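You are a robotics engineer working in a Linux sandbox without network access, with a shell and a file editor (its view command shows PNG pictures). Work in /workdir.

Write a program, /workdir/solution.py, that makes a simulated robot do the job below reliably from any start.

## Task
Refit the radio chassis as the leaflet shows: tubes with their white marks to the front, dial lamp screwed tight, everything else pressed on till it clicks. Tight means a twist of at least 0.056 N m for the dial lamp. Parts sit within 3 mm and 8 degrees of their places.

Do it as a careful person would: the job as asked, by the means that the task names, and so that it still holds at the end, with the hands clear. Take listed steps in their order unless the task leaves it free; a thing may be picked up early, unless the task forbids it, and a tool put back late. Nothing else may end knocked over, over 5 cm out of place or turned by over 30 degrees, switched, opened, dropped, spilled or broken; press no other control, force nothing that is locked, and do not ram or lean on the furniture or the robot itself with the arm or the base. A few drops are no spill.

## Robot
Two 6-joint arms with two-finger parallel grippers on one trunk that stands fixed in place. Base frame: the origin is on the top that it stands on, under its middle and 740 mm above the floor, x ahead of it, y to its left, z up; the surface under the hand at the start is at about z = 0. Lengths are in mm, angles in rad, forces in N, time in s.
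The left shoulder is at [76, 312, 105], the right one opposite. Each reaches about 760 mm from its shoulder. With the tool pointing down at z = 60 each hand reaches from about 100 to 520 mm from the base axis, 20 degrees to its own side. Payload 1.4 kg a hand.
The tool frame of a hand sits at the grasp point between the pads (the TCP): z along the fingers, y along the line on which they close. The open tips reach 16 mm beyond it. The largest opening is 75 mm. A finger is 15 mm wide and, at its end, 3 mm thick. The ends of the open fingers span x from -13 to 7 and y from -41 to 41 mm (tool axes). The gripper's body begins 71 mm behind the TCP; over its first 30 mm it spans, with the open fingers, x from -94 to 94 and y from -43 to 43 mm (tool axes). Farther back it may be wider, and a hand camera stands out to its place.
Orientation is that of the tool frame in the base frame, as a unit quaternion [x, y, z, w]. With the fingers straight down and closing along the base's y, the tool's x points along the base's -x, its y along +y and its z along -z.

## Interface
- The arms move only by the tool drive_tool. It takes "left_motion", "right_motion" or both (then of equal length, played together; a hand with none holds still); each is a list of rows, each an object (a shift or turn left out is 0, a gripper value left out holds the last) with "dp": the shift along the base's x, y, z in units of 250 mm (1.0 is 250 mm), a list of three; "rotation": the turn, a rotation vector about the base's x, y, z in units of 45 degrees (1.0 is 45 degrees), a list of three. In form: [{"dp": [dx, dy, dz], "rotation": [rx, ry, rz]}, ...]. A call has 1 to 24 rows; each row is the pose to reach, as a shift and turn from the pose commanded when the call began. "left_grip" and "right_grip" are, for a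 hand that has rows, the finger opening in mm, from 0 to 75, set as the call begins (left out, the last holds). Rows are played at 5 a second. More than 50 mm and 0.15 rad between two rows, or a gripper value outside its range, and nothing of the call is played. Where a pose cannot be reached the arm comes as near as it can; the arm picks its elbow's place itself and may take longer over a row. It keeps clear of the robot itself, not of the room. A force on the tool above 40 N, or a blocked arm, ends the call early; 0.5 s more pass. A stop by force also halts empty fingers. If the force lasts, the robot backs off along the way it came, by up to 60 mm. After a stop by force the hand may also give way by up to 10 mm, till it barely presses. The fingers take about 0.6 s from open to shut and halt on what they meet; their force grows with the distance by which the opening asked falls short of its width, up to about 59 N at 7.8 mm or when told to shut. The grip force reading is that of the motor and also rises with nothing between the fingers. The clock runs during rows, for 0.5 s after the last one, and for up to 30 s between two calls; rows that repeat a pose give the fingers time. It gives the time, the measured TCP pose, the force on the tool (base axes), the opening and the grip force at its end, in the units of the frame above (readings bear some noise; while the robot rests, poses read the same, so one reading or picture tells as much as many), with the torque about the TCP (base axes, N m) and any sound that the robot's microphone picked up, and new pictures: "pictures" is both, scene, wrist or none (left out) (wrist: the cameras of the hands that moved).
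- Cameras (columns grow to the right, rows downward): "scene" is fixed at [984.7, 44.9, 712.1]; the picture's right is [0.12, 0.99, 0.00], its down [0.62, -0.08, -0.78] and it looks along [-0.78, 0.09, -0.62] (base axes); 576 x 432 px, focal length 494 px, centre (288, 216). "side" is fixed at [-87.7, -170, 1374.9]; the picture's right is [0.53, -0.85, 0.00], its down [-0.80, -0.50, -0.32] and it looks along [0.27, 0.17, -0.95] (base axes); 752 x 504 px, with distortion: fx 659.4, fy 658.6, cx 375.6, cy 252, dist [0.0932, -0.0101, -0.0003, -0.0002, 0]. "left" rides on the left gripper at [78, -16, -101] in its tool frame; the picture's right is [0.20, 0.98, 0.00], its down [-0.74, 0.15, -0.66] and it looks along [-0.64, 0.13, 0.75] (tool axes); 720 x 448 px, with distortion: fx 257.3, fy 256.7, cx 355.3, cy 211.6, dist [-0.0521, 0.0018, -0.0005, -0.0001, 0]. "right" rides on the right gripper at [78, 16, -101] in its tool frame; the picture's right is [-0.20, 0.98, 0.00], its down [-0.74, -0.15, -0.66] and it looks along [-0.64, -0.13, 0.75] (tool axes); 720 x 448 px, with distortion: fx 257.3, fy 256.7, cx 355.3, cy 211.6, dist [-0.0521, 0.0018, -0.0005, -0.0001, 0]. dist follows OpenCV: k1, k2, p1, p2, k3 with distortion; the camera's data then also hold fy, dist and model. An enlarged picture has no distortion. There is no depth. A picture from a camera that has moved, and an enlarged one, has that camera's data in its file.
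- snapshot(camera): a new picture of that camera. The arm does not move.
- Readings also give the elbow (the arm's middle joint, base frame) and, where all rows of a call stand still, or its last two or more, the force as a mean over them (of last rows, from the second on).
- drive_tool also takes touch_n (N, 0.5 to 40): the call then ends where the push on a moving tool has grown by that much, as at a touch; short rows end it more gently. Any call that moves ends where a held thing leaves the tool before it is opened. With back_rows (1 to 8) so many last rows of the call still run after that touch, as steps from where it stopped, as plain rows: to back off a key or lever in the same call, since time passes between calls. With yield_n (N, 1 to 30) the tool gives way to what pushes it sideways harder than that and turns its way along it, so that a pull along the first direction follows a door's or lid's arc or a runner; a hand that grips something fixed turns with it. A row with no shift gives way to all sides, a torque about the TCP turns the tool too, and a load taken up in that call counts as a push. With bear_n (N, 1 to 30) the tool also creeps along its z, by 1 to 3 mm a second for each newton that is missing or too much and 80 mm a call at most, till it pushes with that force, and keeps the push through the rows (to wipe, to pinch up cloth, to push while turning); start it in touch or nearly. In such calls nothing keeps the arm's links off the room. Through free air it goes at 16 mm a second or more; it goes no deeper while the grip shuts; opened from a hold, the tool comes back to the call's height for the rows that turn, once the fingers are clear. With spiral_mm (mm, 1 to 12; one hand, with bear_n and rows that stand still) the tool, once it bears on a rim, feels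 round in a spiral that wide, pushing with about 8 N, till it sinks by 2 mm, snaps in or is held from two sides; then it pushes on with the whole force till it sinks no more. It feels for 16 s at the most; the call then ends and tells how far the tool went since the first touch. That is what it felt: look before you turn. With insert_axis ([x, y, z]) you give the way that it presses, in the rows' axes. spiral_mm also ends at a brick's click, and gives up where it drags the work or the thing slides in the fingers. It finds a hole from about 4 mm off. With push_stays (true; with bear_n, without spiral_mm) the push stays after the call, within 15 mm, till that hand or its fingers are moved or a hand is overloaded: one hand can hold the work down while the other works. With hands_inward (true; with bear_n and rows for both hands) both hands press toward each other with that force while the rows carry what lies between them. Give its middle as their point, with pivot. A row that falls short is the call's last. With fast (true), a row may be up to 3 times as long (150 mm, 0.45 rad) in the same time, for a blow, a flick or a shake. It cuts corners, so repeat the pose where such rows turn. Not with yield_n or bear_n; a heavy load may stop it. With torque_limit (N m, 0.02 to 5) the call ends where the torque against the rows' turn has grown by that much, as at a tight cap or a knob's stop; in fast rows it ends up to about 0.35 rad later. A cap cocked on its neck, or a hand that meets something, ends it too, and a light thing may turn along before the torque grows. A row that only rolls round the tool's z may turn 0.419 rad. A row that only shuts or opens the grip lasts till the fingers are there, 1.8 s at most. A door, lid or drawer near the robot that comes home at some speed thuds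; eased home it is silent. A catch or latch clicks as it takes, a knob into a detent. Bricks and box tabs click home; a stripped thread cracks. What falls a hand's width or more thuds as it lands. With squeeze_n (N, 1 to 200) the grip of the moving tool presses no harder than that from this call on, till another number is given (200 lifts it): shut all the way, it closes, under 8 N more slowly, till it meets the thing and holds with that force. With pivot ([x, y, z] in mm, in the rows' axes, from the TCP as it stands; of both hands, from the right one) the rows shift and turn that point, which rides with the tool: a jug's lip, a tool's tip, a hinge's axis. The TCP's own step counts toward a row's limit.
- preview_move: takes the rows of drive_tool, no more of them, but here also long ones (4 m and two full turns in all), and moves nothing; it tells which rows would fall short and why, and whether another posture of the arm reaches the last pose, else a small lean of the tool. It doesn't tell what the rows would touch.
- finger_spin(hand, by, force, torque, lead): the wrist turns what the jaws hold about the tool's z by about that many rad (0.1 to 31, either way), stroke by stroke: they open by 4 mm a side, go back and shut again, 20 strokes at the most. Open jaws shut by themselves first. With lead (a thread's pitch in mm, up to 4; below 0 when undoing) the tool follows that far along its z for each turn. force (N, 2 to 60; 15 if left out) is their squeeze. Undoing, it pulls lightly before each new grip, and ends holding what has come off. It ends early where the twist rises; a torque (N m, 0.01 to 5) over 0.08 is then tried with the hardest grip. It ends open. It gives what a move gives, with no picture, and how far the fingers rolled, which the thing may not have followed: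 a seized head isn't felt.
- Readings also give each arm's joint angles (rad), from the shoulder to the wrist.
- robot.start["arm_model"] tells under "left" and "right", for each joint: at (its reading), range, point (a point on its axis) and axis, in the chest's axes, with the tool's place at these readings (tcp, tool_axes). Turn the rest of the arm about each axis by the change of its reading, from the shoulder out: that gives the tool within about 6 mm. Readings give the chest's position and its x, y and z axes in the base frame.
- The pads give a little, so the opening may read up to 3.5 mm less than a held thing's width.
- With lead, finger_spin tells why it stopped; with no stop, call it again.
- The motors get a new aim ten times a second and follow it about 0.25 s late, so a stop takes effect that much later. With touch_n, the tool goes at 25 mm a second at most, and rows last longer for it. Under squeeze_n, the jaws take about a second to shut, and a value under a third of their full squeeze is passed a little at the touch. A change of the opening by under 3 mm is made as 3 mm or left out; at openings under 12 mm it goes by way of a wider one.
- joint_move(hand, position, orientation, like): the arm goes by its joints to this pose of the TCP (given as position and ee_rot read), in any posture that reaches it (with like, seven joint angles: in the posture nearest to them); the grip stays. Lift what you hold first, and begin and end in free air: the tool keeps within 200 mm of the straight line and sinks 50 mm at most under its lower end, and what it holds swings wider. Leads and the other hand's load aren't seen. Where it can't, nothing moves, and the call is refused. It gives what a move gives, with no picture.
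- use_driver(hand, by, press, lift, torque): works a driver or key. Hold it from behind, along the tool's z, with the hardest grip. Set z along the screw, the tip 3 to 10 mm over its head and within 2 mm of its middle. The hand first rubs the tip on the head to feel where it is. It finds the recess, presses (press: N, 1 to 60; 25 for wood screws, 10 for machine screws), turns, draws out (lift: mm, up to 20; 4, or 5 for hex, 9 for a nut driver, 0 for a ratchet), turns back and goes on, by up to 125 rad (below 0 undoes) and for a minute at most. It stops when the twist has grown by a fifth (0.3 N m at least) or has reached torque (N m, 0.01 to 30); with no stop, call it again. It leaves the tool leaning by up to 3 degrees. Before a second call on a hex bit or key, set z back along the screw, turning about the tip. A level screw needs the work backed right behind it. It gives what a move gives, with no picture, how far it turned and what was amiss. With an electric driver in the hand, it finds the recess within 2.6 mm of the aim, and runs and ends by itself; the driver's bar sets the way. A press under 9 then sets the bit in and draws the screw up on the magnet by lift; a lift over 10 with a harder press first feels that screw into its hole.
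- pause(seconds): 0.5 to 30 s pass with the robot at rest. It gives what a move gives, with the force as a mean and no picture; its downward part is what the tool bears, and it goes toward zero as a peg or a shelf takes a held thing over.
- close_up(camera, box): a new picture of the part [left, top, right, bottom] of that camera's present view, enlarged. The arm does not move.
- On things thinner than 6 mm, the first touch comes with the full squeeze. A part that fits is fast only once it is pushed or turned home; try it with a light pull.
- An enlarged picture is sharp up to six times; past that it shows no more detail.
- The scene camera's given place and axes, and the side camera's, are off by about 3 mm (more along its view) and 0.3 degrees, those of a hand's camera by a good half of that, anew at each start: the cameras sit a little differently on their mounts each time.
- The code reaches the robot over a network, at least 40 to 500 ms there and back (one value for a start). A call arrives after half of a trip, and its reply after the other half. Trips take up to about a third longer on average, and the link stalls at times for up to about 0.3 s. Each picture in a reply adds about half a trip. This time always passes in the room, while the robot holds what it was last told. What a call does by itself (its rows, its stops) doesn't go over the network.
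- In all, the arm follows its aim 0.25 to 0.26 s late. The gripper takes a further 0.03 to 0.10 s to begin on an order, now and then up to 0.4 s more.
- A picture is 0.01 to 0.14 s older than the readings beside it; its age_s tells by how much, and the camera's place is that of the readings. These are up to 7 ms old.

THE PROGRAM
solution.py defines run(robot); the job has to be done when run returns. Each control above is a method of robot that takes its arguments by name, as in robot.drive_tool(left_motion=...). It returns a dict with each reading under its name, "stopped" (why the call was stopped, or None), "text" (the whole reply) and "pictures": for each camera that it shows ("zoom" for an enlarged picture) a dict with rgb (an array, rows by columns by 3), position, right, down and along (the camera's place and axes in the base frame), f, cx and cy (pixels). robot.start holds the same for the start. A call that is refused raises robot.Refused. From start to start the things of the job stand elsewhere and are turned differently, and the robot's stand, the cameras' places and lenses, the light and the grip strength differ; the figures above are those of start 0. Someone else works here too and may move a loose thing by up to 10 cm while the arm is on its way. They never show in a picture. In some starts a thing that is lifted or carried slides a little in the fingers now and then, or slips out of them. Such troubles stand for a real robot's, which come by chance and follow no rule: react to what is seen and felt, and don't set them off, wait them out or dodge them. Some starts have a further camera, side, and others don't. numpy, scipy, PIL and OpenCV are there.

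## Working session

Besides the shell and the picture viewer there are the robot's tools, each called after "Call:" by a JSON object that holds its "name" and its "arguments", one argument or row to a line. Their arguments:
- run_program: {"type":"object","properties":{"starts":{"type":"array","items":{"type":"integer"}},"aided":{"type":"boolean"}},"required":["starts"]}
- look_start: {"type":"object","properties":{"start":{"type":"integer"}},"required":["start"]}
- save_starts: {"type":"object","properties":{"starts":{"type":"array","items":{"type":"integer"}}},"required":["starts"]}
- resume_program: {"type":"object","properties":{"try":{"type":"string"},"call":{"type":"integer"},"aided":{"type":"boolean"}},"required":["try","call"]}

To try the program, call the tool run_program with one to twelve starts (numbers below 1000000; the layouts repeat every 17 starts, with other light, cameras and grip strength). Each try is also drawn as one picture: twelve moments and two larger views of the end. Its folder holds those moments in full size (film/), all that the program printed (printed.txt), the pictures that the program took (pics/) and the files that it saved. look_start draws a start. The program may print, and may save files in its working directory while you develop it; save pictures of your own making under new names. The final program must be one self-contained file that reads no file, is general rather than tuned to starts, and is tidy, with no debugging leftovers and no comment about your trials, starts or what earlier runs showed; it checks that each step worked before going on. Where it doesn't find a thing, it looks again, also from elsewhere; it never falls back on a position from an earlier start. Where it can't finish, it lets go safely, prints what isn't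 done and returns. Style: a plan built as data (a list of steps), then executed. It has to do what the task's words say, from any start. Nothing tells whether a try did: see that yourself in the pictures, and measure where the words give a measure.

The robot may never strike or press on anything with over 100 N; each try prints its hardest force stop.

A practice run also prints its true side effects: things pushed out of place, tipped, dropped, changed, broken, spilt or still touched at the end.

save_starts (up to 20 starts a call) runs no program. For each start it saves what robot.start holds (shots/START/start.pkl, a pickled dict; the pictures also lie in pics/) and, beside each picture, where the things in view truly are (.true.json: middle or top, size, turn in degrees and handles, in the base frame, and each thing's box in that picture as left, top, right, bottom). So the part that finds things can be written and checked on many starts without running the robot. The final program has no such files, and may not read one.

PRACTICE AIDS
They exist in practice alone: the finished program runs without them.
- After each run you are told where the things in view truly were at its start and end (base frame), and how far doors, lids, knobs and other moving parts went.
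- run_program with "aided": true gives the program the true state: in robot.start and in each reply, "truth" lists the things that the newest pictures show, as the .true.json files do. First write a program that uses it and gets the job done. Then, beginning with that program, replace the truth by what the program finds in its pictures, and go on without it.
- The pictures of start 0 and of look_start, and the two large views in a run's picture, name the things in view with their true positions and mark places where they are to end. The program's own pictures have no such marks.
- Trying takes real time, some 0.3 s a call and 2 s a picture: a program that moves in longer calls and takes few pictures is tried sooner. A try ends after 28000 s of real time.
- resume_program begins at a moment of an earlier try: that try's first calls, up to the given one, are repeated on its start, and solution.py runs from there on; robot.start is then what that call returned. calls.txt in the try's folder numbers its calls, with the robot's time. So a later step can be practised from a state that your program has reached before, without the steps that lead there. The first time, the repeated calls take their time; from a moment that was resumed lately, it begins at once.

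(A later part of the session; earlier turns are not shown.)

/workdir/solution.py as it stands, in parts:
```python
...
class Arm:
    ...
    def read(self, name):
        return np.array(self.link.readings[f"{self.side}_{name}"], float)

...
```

View /workdir/runs/032_start4024/film.png

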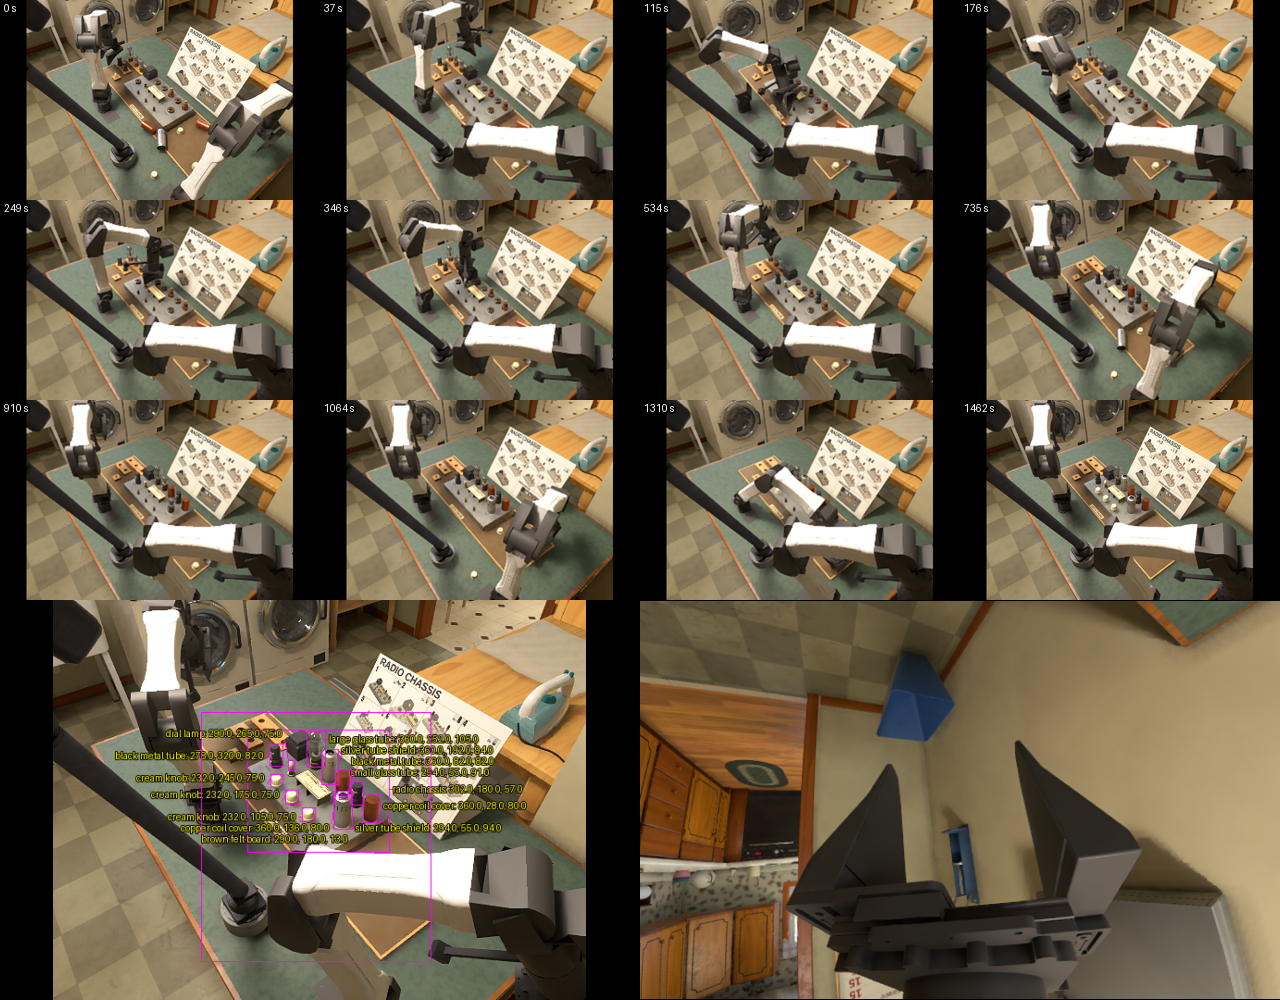

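```bash
cd /workdir; cmp solution.py final_v2.py && echo same
ls runs/032_start4024 runs/032_start4024/film; sed -n 1,5p runs/032_start4024/calls.txt | cut -c1-250; grep -n "stopped\|heard" runs/032_start4012/calls.txt | tail -12 | cut -c1-200
```

```text
same
runs/032_start4024:
calls.txt
film
film.png
pics
printed.txt
solution.py

runs/032_start4024/film:
00_0s.png
01_37s.png
02_115s.png
03_176s.png
04_249s.png
05_346s.png
06_534s.png
07_735s.png
08_910s.png
09_1064s.png
10_1310s.png
11_1462s.png
1 4.2 s drive_tool
2 7.4 s drive_tool
3 7.5 s snapshot
4 13.1 s snapshot
5 22.0 s drive_tool
```

Call:
{"name": "run_program", "arguments": {
  "starts": [5015,5016,5018,5019,5020,5023,5024,5026,5027,5028,5030,5031]
}}

```text
start 5015: the simulator could not run this start; take another

start 5016: the program ran to its end; ended at 1270 s after 735 calls; force stops 0; side effects: none; picture: runs/033_start5016/film.png
truly, at the start (base frame, mm): radio chassis middle [359.0, 127.0, 57.0], turned -89.0 degrees; large glass tube middle [418.0, 498.0, 67.0], turned -89.0 degrees; small glass tube middle [419.0, 433.0, 53.0], turned -69.0 degrees; small glass tube middle [420.0, 368.0, 53.0], turned -104.0 degrees; black metal tube middle [343.0, 497.0, 44.0], turned -114.0 degrees; black metal tube middle [344.0, 432.0, 44.0], turned -79.0 degrees; silver tube shield middle [474.0, -249.0, 28.0], turned 48.0 degrees; silver tube shield middle [351.0, -277.0, 29.0], turned 53.0 degrees; copper coil cover middle [229.0, 16.0, 27.0], turned -76.0 degrees; copper coil cover middle [339.0, -117.0, 27.0], turned 103.0 degrees; cream knob middle [432.0, -181.0, 19.0], turned 109.0 degrees; cream knob middle [263.0, -214.0, 19.0], turned 42.0 degrees; cream knob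 middle [122.0, -188.0, 10.0], turned 159.0 degrees; dial lamp middle [269.0, 406.0, 33.0], turned -89.0 degrees; brown felt board middle [347.0, 127.0, 13.0], turned -89.0 degrees; radio leaflet middle [608.0, 92.0, 133.0], turned -88.0 degrees
truly, at the end (base frame, mm): radio chassis middle [359.0, 127.0, 57.0], turned -89.0 degrees; large glass tube middle [416.0, 200.0, 105.0], turned -90.0 degrees; small glass tube middle [416.0, 140.0, 91.0], turned -89.0 degrees; small glass tube middle [351.0, 2.0, 91.0], turned -90.0 degrees; black metal tube middle [418.0, 30.0, 82.0], turned -89.0 degrees; black metal tube middle [333.0, 267.0, 82.0], turned -89.0 degrees; silver tube shield middle [417.0, 140.0, 94.0], turned 121.0 degrees; silver tube shield middle [352.0, 2.0, 94.0], turned 180.0 degrees; copper coil cover middle [417.0, 84.0, 80.0], turned -134.0 degrees; copper coil cover middle [419.0, -24.0, 80.0], turned -65.0 degrees; cream knob middle [289.0, 122.0, 75.0], turned -139.0 degrees; cream knob middle [288.0, 192.0, 75.0], turned 25.0 degrees; cream knob middle [290.0, 52.0, 75.0], turned -153.0 degrees; dial lamp middle [346.0, 212.0, 75.0], turned -90.0 degrees; brown felt board middle [347.0, 127.0, 13.0], turned -89.0 degrees
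Setback in 'put the dial lamp into its holder': the dial lamp is not where it was.
The radio is refitted.

start 5018: the program ran to its end; ended at 1078 s after 601 calls; force stops 0; side effects: none; picture: runs/033_start5018/film.png
truly, at the start (base frame, mm): radio chassis middle [352.0, 130.0, 57.0], turned -90.0 degrees; large glass tube middle [415.0, 500.0, 67.0], turned -90.0 degrees; small glass tube middle [415.0, 435.0, 53.0], turned -70.0 degrees; small glass tube middle [415.0, 370.0, 53.0], turned -105.0 degrees; black metal tube middle [340.0, 500.0, 44.0], turned -115.0 degrees; black metal tube middle [340.0, 435.0, 44.0], turned -80.0 degrees; silver tube shield middle [346.0, -98.0, 29.0], turned -1.0 degrees; silver tube shield middle [598.0, -127.0, 20.0], turned -177.0 degrees; copper coil cover middle [398.0, -268.0, 27.0], turned -45.0 degrees; copper coil cover middle [296.0, -213.0, 27.0], turned -39.0 degrees; cream knob middle [200.0, -98.0, 16.0], turned -153.0 degrees; cream knob middle [259.0, -278.0, 19.0], turned 46.0 degrees; cream knob middle [215.0, -200.0, 19.0], turned -133.0 degrees; dial lamp middle [265.0, 410.0, 33.0], turned -90.0 degrees; brown felt board middle [340.0, 130.0, 13.0], turned -90.0 degrees
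truly, at the end (base frame, mm): radio chassis middle [352.0, 130.0, 57.0], turned -90.0 degrees; large glass tube middle [410.0, 202.0, 105.0], turned -90.0 degrees; small glass tube middle [410.0, 142.0, 91.0], turned -90.0 degrees; small glass tube middle [344.0, 5.0, 91.0], turned -90.0 degrees; black metal tube middle [410.0, 32.0, 82.0], turned -90.0 degrees; black metal tube middle [329.0, 270.0, 82.0], turned -90.0 degrees; silver tube shield middle [344.0, 5.0, 94.0], turned 180.0 degrees; silver tube shield middle [410.0, 142.0, 94.0], turned -43.0 degrees; copper coil cover middle [410.0, 86.0, 80.0], turned 159.0 degrees; copper coil cover middle [410.0, -22.0, 80.0], turned -89.0 degrees; cream knob middle [282.0, 195.0, 75.0], turned 23.0 degrees; cream knob middle [282.0, 55.0, 75.0], turned 128.0 degrees; cream knob middle [282.0, 125.0, 75.0], turned -146.0 degrees; dial lamp middle [340.0, 215.0, 75.0], turned -90.0 degrees
The radio is refitted.

start 5019: the program ran to its end; ended at 1203 s after 697 calls; force stops 0; side effects: none; picture: runs/033_start5019/film.png
truly, at the start (base frame, mm): radio chassis middle [301.0, 131.0, 57.0], turned -90.0 degrees; large glass tube middle [365.0, 500.0, 67.0], turned -90.0 degrees; small glass tube middle [365.0, 435.0, 53.0], turned -70.0 degrees; small glass tube middle [365.0, 370.0, 53.0], turned -105.0 degrees; black metal tube middle [290.0, 500.0, 44.0], turned -115.0 degrees; black metal tube middle [290.0, 435.0, 44.0], turned -80.0 degrees; silver tube shield middle [428.0, -83.0, 27.0], turned 50.0 degrees; silver tube shield middle [346.0, -270.0, 29.0], turned -16.0 degrees; copper coil cover middle [421.0, -224.0, 27.0], turned 135.0 degrees; copper coil cover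 middle [358.0, -95.0, 27.0], turned 39.0 degrees; cream knob middle [190.0, -120.0, 19.0], turned 160.0 degrees; cream knob middle [186.0, -253.0, 19.0], turned 86.0 degrees; cream knob middle [78.0, -150.0, 10.0], turned 4.0 degrees; dial lamp middle [215.0, 410.0, 33.0], turned -90.0 degrees; brown felt board middle [290.0, 130.0, 13.0], turned -90.0 degrees
truly, at the end (base frame, mm): radio chassis middle [302.0, 131.0, 57.0], turned -90.0 degrees; large glass tube middle [359.0, 203.0, 105.0], turned -90.0 degrees; small glass tube middle [359.0, 143.0, 91.0], turned -90.0 degrees; small glass tube middle [293.0, 5.0, 91.0], turned -90.0 degrees; black metal tube middle [360.0, 33.0, 82.0], turned -90.0 degrees; black metal tube middle [276.0, 271.0, 82.0], turned -90.0 degrees; silver tube shield middle [360.0, 143.0, 94.0], turned -169.0 degrees; silver tube shield middle [294.0, 6.0, 94.0], turned 180.0 degrees; copper coil cover middle [360.0, 87.0, 80.0], turned -42.0 degrees; copper coil cover middle [360.0, -21.0, 80.0], turned -52.0 degrees; cream knob middle [231.0, 195.0, 75.0], turned 114.0 degrees; cream knob middle [232.0, 125.0, 75.0], turned 177.0 degrees; cream knob middle [232.0, 55.0, 75.0], turned -26.0 degrees; dial lamp middle [289.0, 216.0, 75.0], turned 120.0 degrees; brown felt board middle [290.0, 130.0, 13.0], turned -90.0 degrees
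The radio is refitted.

start 5020: the program ran to its end; ended at 1132 s after 670 calls; force stops 0; side effects: none; picture: runs/033_start5020/film.png
truly, at the start (base frame, mm): radio chassis middle [354.0, 40.0, 57.0], turned -93.0 degrees; large glass tube middle [436.0, 407.0, 67.0], turned -93.0 degrees; small glass tube middle [433.0, 342.0, 53.0], turned -73.0 degrees; small glass tube middle [429.0, 277.0, 53.0], turned -108.0 degrees; black metal tube middle [361.0, 410.0, 44.0], turned -118.0 degrees; black metal tube middle [358.0, 346.0, 44.0], turned -83.0 degrees; silver tube shield middle [443.0, -264.0, 29.0], turned -167.0 degrees; silver tube shield middle [438.0, -348.0, 28.0], turned -115.0 degrees; copper coil cover middle [331.0, -340.0, 27.0], turned -164.0 degrees; copper coil cover middle [336.0, -208.0, 27.0], turned 143.0 degrees; cream knob middle [231.0, -178.0, 19.0], turned -126.0 degrees; cream knob middle [217.0, -257.0, 19.0], turned -159.0 degrees; cream knob middle [205.0, -380.0, 17.0], turned 153.0 degrees; dial lamp middle [282.0, 324.0, 33.0], turned -93.0 degrees; brown felt board middle [342.0, 41.0, 13.0], turned -93.0 degrees; radio leaflet middle [621.0, 7.0, 133.0], turned -92.0 degrees
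truly, at the end (base frame, mm): radio chassis middle [354.0, 40.0, 57.0], turned -93.0 degrees; large glass tube middle [415.0, 109.0, 105.0], turned -93.0 degrees; small glass tube middle [413.0, 49.0, 91.0], turned -93.0 degrees; small glass tube middle [339.0, -84.0, 91.0], turned -93.0 degrees; black metal tube middle [338.0, 181.0, 82.0], turned -93.0 degrees; black metal tube middle [406.0, -61.0, 82.0], turned -93.0 degrees; silver tube shield middle [413.0, 49.0, 94.0], turned -68.0 degrees; silver tube shield middle [340.0, -84.0, 94.0], turned -137.0 degrees; copper coil cover middle [404.0, -114.0, 80.0], turned -92.0 degrees; copper coil cover middle [410.0, -7.0, 80.0], turned 148.0 degrees; cream knob middle [280.0, -31.0, 75.0], turned -115.0 degrees; cream knob middle [284.0, 39.0, 75.0], turned 138.0 degrees; cream knob middle [288.0, 109.0, 75.0], turned -76.0 degrees; dial lamp middle [347.0, 126.0, 75.0], turned 101.0 degrees
The radio is refitted.

start 5023: the program ran to its end; ended at 1390 s after 763 calls; force stops 0; side effects: none; picture: runs/033_start5023/film.png
truly, at the start (base frame, mm): radio chassis middle [352.0, -70.0, 57.0], turned -90.0 degrees; large glass tube middle [415.0, 300.0, 67.0], turned -90.0 degrees; small glass tube middle [415.0, 235.0, 53.0], turned -70.0 degrees; small glass tube middle [415.0, 170.0, 53.0], turned -105.0 degrees; black metal tube middle [340.0, 300.0, 44.0], turned -115.0 degrees; black metal tube middle [340.0, 235.0, 44.0], turned -80.0 degrees; silver tube shield middle [605.0, -403.0, 20.0], turned 24.0 degrees; silver tube shield middle [219.0, -242.0, 29.0], turned 27.0 degrees; copper coil cover middle [308.0, -511.0, 18.0], turned -81.0 degrees; copper coil cover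 middle [461.0, -322.0, 27.0], turned 23.0 degrees; cream knob middle [281.0, -290.0, 19.0], turned 38.0 degrees; cream knob middle [202.0, -389.0, 16.0], turned 110.0 degrees; cream knob middle [130.0, -437.0, 10.0], turned 0.0 degrees; dial lamp middle [265.0, 210.0, 33.0], turned -90.0 degrees; brown felt board middle [340.0, -70.0, 13.0], turned -90.0 degrees; radio leaflet middle [608.0, -23.0, 133.0], turned -88.0 degrees
truly, at the end (base frame, mm): radio chassis middle [352.0, -70.0, 57.0], turned -90.0 degrees; large glass tube middle [410.0, 2.0, 105.0], turned -90.0 degrees; small glass tube middle [409.0, -58.0, 92.0], turned -90.0 degrees; small glass tube middle [343.0, -195.0, 91.0], turned -90.0 degrees; black metal tube middle [327.0, 70.0, 82.0], turned -90.0 degrees; black metal tube middle [409.0, -168.0, 82.0], turned -90.0 degrees; silver tube shield middle [410.0, -58.0, 94.0], turned 68.0 degrees; silver tube shield middle [344.0, -195.0, 94.0], turned 119.0 degrees; copper coil cover middle [410.0, -114.0, 80.0], turned -123.0 degrees; copper coil cover middle [410.0, -222.0, 80.0], turned -111.0 degrees; cream knob middle [282.0, -75.0, 75.0], turned 53.0 degrees; cream knob middle [282.0, -145.0, 75.0], turned -74.0 degrees; cream knob middle [282.0, -5.0, 75.0], turned 24.0 degrees; dial lamp middle [340.0, 15.0, 75.0], turned -126.0 degrees
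The radio is refitted.

start 5024: the program ran to its end; ended at 1393 s after 741 calls; force stops 0; side effects: none; picture: runs/033_start5024/film.png
truly, at the start (base frame, mm): radio chassis middle [350.0, 102.0, 57.0], turned -90.0 degrees; large glass tube middle [411.0, 473.0, 67.0], turned -90.0 degrees; small glass tube middle [411.0, 408.0, 53.0], turned -70.0 degrees; small glass tube middle [412.0, 343.0, 53.0], turned -105.0 degrees; black metal tube middle [336.0, 472.0, 44.0], turned -115.0 degrees; black metal tube middle [336.0, 407.0, 44.0], turned -80.0 degrees; silver tube shield middle [211.0, 64.0, 29.0], turned -97.0 degrees; silver tube shield middle [457.0, -126.0, 29.0], turned 175.0 degrees; copper coil cover middle [403.0, -150.0, 27.0], turned 3.0 degrees; copper coil cover middle [418.0, -297.0, 27.0], turned 25.0 degrees; cream knob middle [286.0, -213.0, 19.0], turned 30.0 degrees; cream knob middle [254.0, -313.0, 19.0], turned 77.0 degrees; cream knob middle [202.0, -229.0, 17.0], turned 39.0 degrees; dial lamp middle [262.0, 382.0, 33.0], turned -90.0 degrees; brown felt board middle [338.0, 102.0, 13.0], turned -90.0 degrees
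truly, at the end (base frame, mm): radio chassis middle [350.0, 103.0, 57.0], turned -90.0 degrees; large glass tube middle [407.0, 175.0, 105.0], turned -90.0 degrees; small glass tube middle [342.0, -23.0, 91.0], turned -90.0 degrees; small glass tube middle [407.0, 115.0, 91.0], turned -90.0 degrees; black metal tube middle [408.0, 5.0, 82.0], turned -90.0 degrees; black metal tube middle [325.0, 243.0, 82.0], turned -90.0 degrees; silver tube shield middle [408.0, 115.0, 94.0], turned -93.0 degrees; silver tube shield middle [343.0, -22.0, 94.0], turned -59.0 degrees; copper coil cover middle [409.0, -49.0, 80.0], turned -161.0 degrees; copper coil cover middle [408.0, 59.0, 80.0], turned -163.0 degrees; cream knob middle [280.0, 97.0, 75.0], turned -35.0 degrees; cream knob middle [280.0, 167.0, 75.0], turned -162.0 degrees; cream knob middle [280.0, 27.0, 75.0], turned 125.0 degrees; dial lamp middle [338.0, 188.0, 75.0], turned -120.0 degrees; brown felt board middle [338.0, 102.0, 13.0], turned -90.0 degrees
Setback in 'put the dial lamp into its holder': the dial lamp is not where it was.
The radio is refitted.

start 5026: the program ran to its end; ended at 1356 s after 779 calls; force stops 0; side effects: none; picture: runs/033_start5026/film.png
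truly, at the start (base frame, mm): radio chassis middle [361.0, 100.0, 57.0], turned -90.0 degrees; large glass tube middle [421.0, 471.0, 67.0], turned -90.0 degrees; small glass tube middle [421.0, 406.0, 53.0], turned -70.0 degrees; small glass tube middle [422.0, 341.0, 53.0], turned -105.0 degrees; black metal tube middle [346.0, 470.0, 44.0], turned -115.0 degrees; black metal tube middle [346.0, 405.0, 44.0], turned -80.0 degrees; silver tube shield middle [475.0, -137.0, 28.0], turned 77.0 degrees; silver tube shield middle [265.0, -126.0, 29.0], turned 145.0 degrees; copper coil cover middle [428.0, -263.0, 27.0], turned 102.0 degrees; copper coil cover middle [221.0, 37.0, 27.0], turned 64.0 degrees; cream knob middle [351.0, -133.0, 19.0], turned -139.0 degrees; cream knob middle [149.0, -241.0, 10.0], turned -8.0 degrees; cream knob middle [118.0, -180.0, 10.0], turned 61.0 degrees; dial lamp middle [302.0, 360.0, 17.0], turned -142.0 degrees; brown felt board middle [349.0, 100.0, 13.0], turned -90.0 degrees; radio leaflet middle [613.0, 152.0, 133.0], turned -87.0 degrees
truly, at the end (base frame, mm): radio chassis middle [361.0, 101.0, 57.0], turned -90.0 degrees; large glass tube middle [418.0, 173.0, 105.0], turned -89.0 degrees; small glass tube middle [418.0, 113.0, 91.0], turned -90.0 degrees; small glass tube middle [354.0, -25.0, 91.0], turned -90.0 degrees; black metal tube middle [419.0, 3.0, 82.0], turned -90.0 degrees; black metal tube middle [335.0, 240.0, 82.0], turned -90.0 degrees; silver tube shield middle [354.0, -24.0, 94.0], turned -135.0 degrees; silver tube shield middle [419.0, 113.0, 94.0], turned 156.0 degrees; copper coil cover middle [420.0, -51.0, 80.0], turned 97.0 degrees; copper coil cover middle [419.0, 57.0, 80.0],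 turned 24.0 degrees; cream knob middle [291.0, 95.0, 75.0], turned -133.0 degrees; cream knob middle [291.0, 25.0, 75.0], turned 173.0 degrees; cream knob middle [290.0, 165.0, 75.0], turned 76.0 degrees; dial lamp middle [348.0, 186.0, 75.0], turned 164.0 degrees
Setback in 'press on coil cover 1 of 2': stopped in row 17 (left hand): the held thing left the tool; the commanded pose is now the measured one.
Setback in 'press on tube shield 2 of 2': the tube shield is not where it was.
The radio is refitted.

start 5027: the simulator could not run this start; take another

start 5028: the program ran to its end; ended at 1454 s after 738 calls; force stops 0; side effects: none; picture: runs/033_start5028/film.png
truly, at the start (base frame, mm): radio chassis middle [352.0, 30.0, 57.0], turned -90.0 degrees; large glass tube middle [415.0, 400.0, 67.0], turned -90.0 degrees; small glass tube middle [415.0, 335.0, 53.0], turned -70.0 degrees; small glass tube middle [415.0, 270.0, 53.0], turned -105.0 degrees; black metal tube middle [340.0, 400.0, 44.0], turned -115.0 degrees; black metal tube middle [340.0, 335.0, 44.0], turned -80.0 degrees; silver tube shield middle [477.0, -192.0, 27.0], turned 52.0 degrees; silver tube shield middle [252.0, -400.0, 27.0], turned -139.0 degrees; copper coil cover middle [482.0, -262.0, 24.0], turned -28.0 degrees; copper coil cover middle [440.0, -367.0, 27.0], turned -2.0 degrees; cream knob middle [337.0, -213.0, 19.0], turned -174.0 degrees; cream knob middle [148.0, -248.0, 10.0], turned 149.0 degrees; cream knob middle [199.0, -336.0, 15.0], turned -128.0 degrees; dial lamp middle [265.0, 310.0, 33.0], turned -90.0 degrees; brown felt board middle [340.0, 30.0, 13.0], turned -90.0 degrees; radio leaflet middle [625.0, 20.0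, 133.0], turned -89.0 degrees
truly, at the end (base frame, mm): radio chassis middle [352.0, 30.0, 57.0], turned -90.0 degrees; large glass tube middle [410.0, 102.0, 105.0], turned -90.0 degrees; small glass tube middle [410.0, 42.0, 91.0], turned -90.0 degrees; small glass tube middle [343.0, -95.0, 92.0], turned -90.0 degrees; black metal tube middle [328.0, 170.0, 82.0], turned -90.0 degrees; black metal tube middle [410.0, -68.0, 82.0], turned -90.0 degrees; silver tube shield middle [410.0, 42.0, 94.0], turned -107.0 degrees; silver tube shield middle [344.0, -95.0, 94.0], turned -88.0 degrees; copper coil cover middle [410.0, -122.0, 80.0], turned 135.0 degrees; copper coil cover middle [410.0, -14.0, 80.0], turned -92.0 degrees; cream knob middle [282.0, 95.0, 75.0], turned -128.0 degrees; cream knob middle [282.0, 25.0, 75.0], turned 97.0 degrees; cream knob middle [282.0, -45.0, 75.0], turned 83.0 degrees; dial lamp middle [340.0, 115.0, 75.0], turned 150.0 degrees
Setback in 'press on coil cover 1 of 2': stopped in row 6 (right hand): the held thing left the tool; the commanded pose is now the measured one.
Setback in 'press on coil cover 2 of 2': the coil cover is not where it was.
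Setback in 'press on knob 2 of 3': a pose was out of reach.
The radio is refitted.

start 5030: the program ran to its end; ended at 1425 s after 743 calls; force stops 0; side effects: none; picture: runs/033_start5030/film.png
truly, at the start (base frame, mm): radio chassis middle [352.0, 230.0, 57.0], turned -90.0 degrees; large glass tube middle [415.0, 600.0, 67.0], turned -90.0 degrees; small glass tube middle [415.0, 535.0, 53.0], turned -70.0 degrees; small glass tube middle [415.0, 470.0, 53.0], turned -105.0 degrees; black metal tube middle [340.0, 600.0, 44.0], turned -115.0 degrees; black metal tube middle [340.0, 535.0, 44.0], turned -80.0 degrees; silver tube shield middle [473.0, -112.0, 28.0], turned 49.0 degrees; silver tube shield middle [433.0, -40.0, 29.0], turned -7.0 degrees; copper coil cover middle [332.0, -110.0, 27.0], turned -155.0 degrees; copper coil cover middle [440.0, -173.0, 27.0], turned 157.0 degrees; cream knob middle [269.0, -30.0, 19.0], turned 119.0 degrees; cream knob middle [110.0, -149.0, 10.0], turned -124.0 degrees; cream knob middle [232.0, -148.0, 19.0], turned -84.0 degrees; dial lamp middle [265.0, 510.0, 33.0], turned -90.0 degrees; brown felt board middle [340.0, 230.0, 13.0], turned -90.0 degrees
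truly, at the end (base frame, mm): radio chassis middle [352.0, 230.0, 57.0], turned -90.0 degrees; large glass tube middle [410.0, 302.0, 105.0], turned -90.0 degrees; small glass tube middle [409.0, 242.0, 92.0], turned -90.0 degrees; small glass tube middle [343.0, 105.0, 91.0], turned -90.0 degrees; black metal tube middle [410.0, 132.0, 82.0], turned -90.0 degrees; black metal tube middle [327.0, 370.0, 82.0], turned -90.0 degrees; silver tube shield middle [344.0, 105.0, 94.0], turned -163.0 degrees; silver tube shield middle [410.0, 242.0, 94.0], turned -178.0 degrees; copper coil cover middle [410.0, 78.0, 80.0], turned -58.0 degrees; copper coil cover middle [410.0, 186.0, 80.0], turned -166.0 degrees; cream knob middle [282.0, 295.0, 75.0], turned -176.0 degrees; cream knob middle [282.0, 155.0, 75.0], turned -109.0 degrees; cream knob middle [282.0, 225.0, 75.0], turned -55.0 degrees; dial lamp middle [340.0, 315.0, 75.0], turned -90.0 degrees; brown felt board middle [340.0, 230.0, 13.0], turned -90.0 degrees
Setback in 'press on coil cover 1 of 2': stopped in row 6 (right hand): the held thing left the tool; the commanded pose is now the measured one.
The radio is refitted.

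start 5031: the program ran to its end; ended at 1254 s after 703 calls; force stops 0; side effects: none; picture: runs/033_start5031/film.png
truly, at the start (base frame, mm): radio chassis middle [369.0, 42.0, 57.0], turned -90.0 degrees; large glass tube middle [431.0, 412.0, 67.0], turned -90.0 degrees; small glass tube middle [431.0, 347.0, 53.0], turned -70.0 degrees; small glass tube middle [431.0, 282.0, 53.0], turned -105.0 degrees; black metal tube middle [356.0, 412.0, 44.0], turned -115.0 degrees; black metal tube middle [356.0, 347.0, 44.0], turned -80.0 degrees; silver tube shield middle [422.0, -210.0, 29.0], turned 30.0 degrees; silver tube shield middle [452.0, -348.0, 29.0], turned 16.0 degrees; copper coil cover middle [344.0, -210.0, 27.0], turned -26.0 degrees; copper coil cover middle [260.0, -199.0, 27.0], turned 84.0 degrees; cream knob middle [384.0, -357.0, 19.0], turned 69.0 degrees; cream knob middle [148.0, -280.0, 10.0], turned -6.0 degrees; cream knob middle [203.0, -373.0, 10.0], turned 32.0 degrees; dial lamp middle [281.0, 322.0, 33.0], turned -90.0 degrees; brown felt board middle [357.0, 42.0, 13.0], turned -90.0 degrees; radio leaflet middle [612.0, -31.0, 133.0], turned -88.0 degrees
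truly, at the end (base frame, mm): radio chassis middle [369.0, 42.0, 57.0], turned -90.0 degrees; large glass tube middle [427.0, 114.0, 105.0], turned -90.0 degrees; small glass tube middle [427.0, 54.0, 91.0], turned -90.0 degrees; small glass tube middle [361.0, -83.0, 92.0], turned -90.0 degrees; black metal tube middle [345.0, 182.0, 82.0], turned -90.0 degrees; black metal tube middle [427.0, -56.0, 82.0], turned -90.0 degrees; silver tube shield middle [427.0, 54.0, 94.0], turned -166.0 degrees; silver tube shield middle [361.0, -83.0, 94.0], turned 166.0 degrees; copper coil cover middle [427.0, -110.0, 80.0], turned -77.0 degrees; copper coil cover middle [427.0, -2.0, 80.0], turned 67.0 degrees; cream knob middle [299.0, 107.0, 75.0], turned -128.0 degrees; cream knob middle [299.0, -33.0, 75.0], turned 174.0 degrees; cream knob middle [299.0, 37.0, 75.0], turned 62.0 degrees; dial lamp middle [357.0, 127.0, 75.0], turned -147.0 degrees
Setback in 'put the dial lamp into its holder': the dial lamp is not where it was.
The radio is refitted.
```

```bash
cd /workdir; grep -l "lamp is not where" runs/0{2,3}*/log.txt runs/0{2,3}*/printed.txt 2>/dev/null; for s in 5016 5024 5031; do ls runs/033_start$s/pics | grep png | head -34 | tr '\n' ' '; echo; done
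```

```text
runs/025_start31/log.txt
runs/026_start133/log.txt
runs/029_start2007/log.txt
runs/027_start1013/printed.txt
runs/033_start5016/printed.txt
runs/033_start5024/printed.txt
runs/033_start5031/printed.txt
000_left.png 000_right.png 000_scene.png 000_side.png 004_scene.png 005_side.png 009_left.png 011_left.png 014_left.png 016_left.png 019_left.png 023_right.png 025_right.png 028_right.png 030_right.png 033_right.png 035_right.png 039_left.png 042_left.png 045_left.png 048_left.png 050_left.png 056_left.png 059_left.png 062_left.png 065_left.png 067_left.png 070_left.png 074_left.png 084_left.png 088_left.png 091_left.png 093_left.png 095_left.png 
000_left.png 000_right.png 000_scene.png 000_side.png 004_scene.png 005_side.png 009_left.png 011_left.png 014_left.png 016_left.png 019_left.png 023_right.png 025_right.png 028_right.png 032_right.png 036_right.png 039_right.png 043_left.png 046_left.png 048_left.png 053_left.png 055_left.png 058_left.png 061_left.png 065_left.png 070_left.png 074_left.png 077_left.png 080_left.png 082_left.png 085_left.png 092_left.png 094_left.png 098_left.png 
000_left.png 000_right.png 000_scene.png 000_side.png 004_scene.png 005_side.png 009_left.png 011_left.png 014_left.png 016_left.png 019_left.png 023_right.png 025_right.png 028_right.png 030_right.png 033_right.png 037_right.png 043_left.png 045_left.png 049_left.png 051_left.png 058_left.png 060_left.png 064_left.png 066_left.png 068_left.png 072_left.png 075_left.png 082_left.png 086_left.png 089_left.png 092_left.png 094_left.png 106_left.png 
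```

```bash
cd /workdir; python3 - <<'E'
import cv2,numpy as np
rows=[]
for s,ns in ((5016,(42,45,48,56)),(5024,(46,48,53,58)),(5031,(45,49,51,58))):
    r=[]
    for n in ns:
        im=cv2.imread(f'runs/033_start{s}/pics/{n:03d}_left.png')[20:280,190:520].copy(); cv2.putText(im,f'{s} {n}',(5,20),0,.6,(0,255,255),2); r.append(im)
    rows.append(np.hstack(r))
cv2.imwrite('v/a.png',np.vstack(rows))
E
grep -B6 -A8 "lamp is not where" runs/029_start2007/log.txt | grep -v " look " | cut -c1-150
```

```text
  35  106       fit lamp q0.48 n38 [0.1 0.1 0. ] [-0. -0.  0.] T[-0.  0.  0.] z33 tilt 0 yaw 1.0
  37  109       fit lamp q0.45 n43 [ 0.1 -0.  -0. ] [ 0.  0. -0.] T[-0.  0.  0.] z33 tilt 0 yaw 1.0
  38  111     grip 0 -> 15.2 200
  39  111       fit lamp q0.34 n13 [0. 0. 0.] [0. 0. 0.] T[-0.  0.  0.] z33 tilt 0 yaw 1.0
Setback in 'put the dial lamp into its holder': the dial lamp is not where it was.
  39  111 RECOVER real 278 cpu 44
  41  113     grip 29 -> 29.0 
  42  115   plan lamp@[275. 411.  33.] lean 0  left  h25 pitch   10 -> SEAT [351. 217.  55.] lean 0 cost 0.6  q [ 27.  -8.  38. -40.   7.  37.] | [-17
  46  124   again True [0.79, 0.0, 0.0, 0.54, 0.0, 0.81] lamp@[275. 410.  33.] lean 0 turned 0 T[-1.  1.  0.] z33 tilt 0 yaw 1.0
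  46  124   plan lamp@[275. 410.  33.] lean 0 insp left  h25 pitch   10 -> SEAT [351. 217.  55.] lean 0 cost 0.5  q [ 27.  -8.  38. -41.   5.  22.] | 
  46  124 TAKE real 302 cpu 46
```

View /workdir/v/a.png

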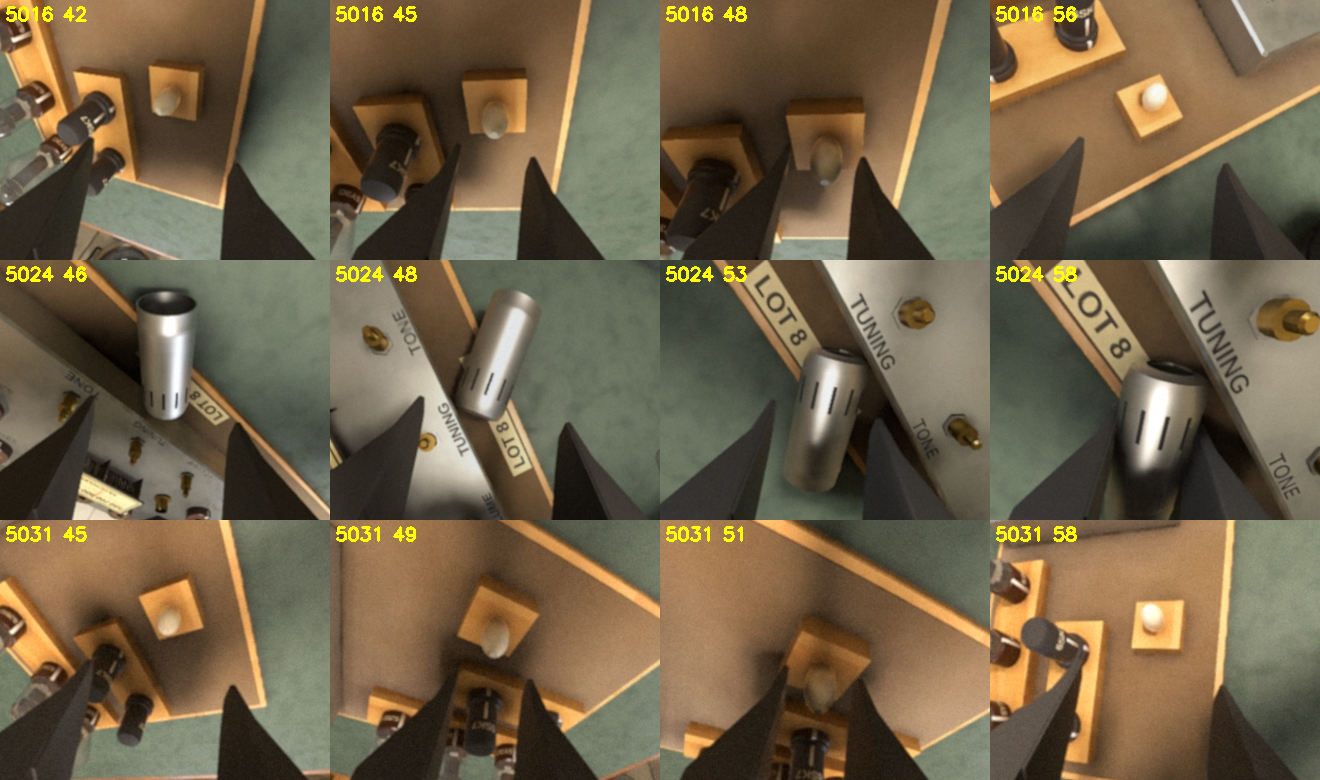

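```bash
cd /workdir; cmp solution.py final_v2.py && cmp solution.py runs/033_start5031/solution.py && cmp solution.py runs/032_start4012/solution.py && echo "identical to the tried file"; grep -n -i "truth\|debug\|pickle\|open(\|imwrite\|trial\|earlier run\|layout\|TODO" solution.py; grep -c "print(" solution.py; awk 'length>120' solution.py | wc -l
python3 - <<'E'
import ast,re
s=open('solution.py').read(); t=ast.parse(s)
names=[n.name for n in ast.walk(t) if isinstance(n,(ast.FunctionDef,ast.ClassDef))]+[x.id for n in t.body if isinstance(n,ast.Assign) for tg in n.targets for x in ast.walk(tg) if isinstance(x,ast.Name)]
print('unused:',[n for n in set(names) if len(re.findall(r'\b'+n+r'\b',s))<2 and not n.startswith('__')])
E
grep -l Setback runs/03[23]_*/printed.txt | wc -l; grep -l "left the tool" runs/03[23]_*/printed.txt | wc -l; grep -l "is refitted" runs/03[23]_*/printed.txt | wc -l
```

```text
identical to the tried file
3
0
unused: ['run']
11
4
22
```

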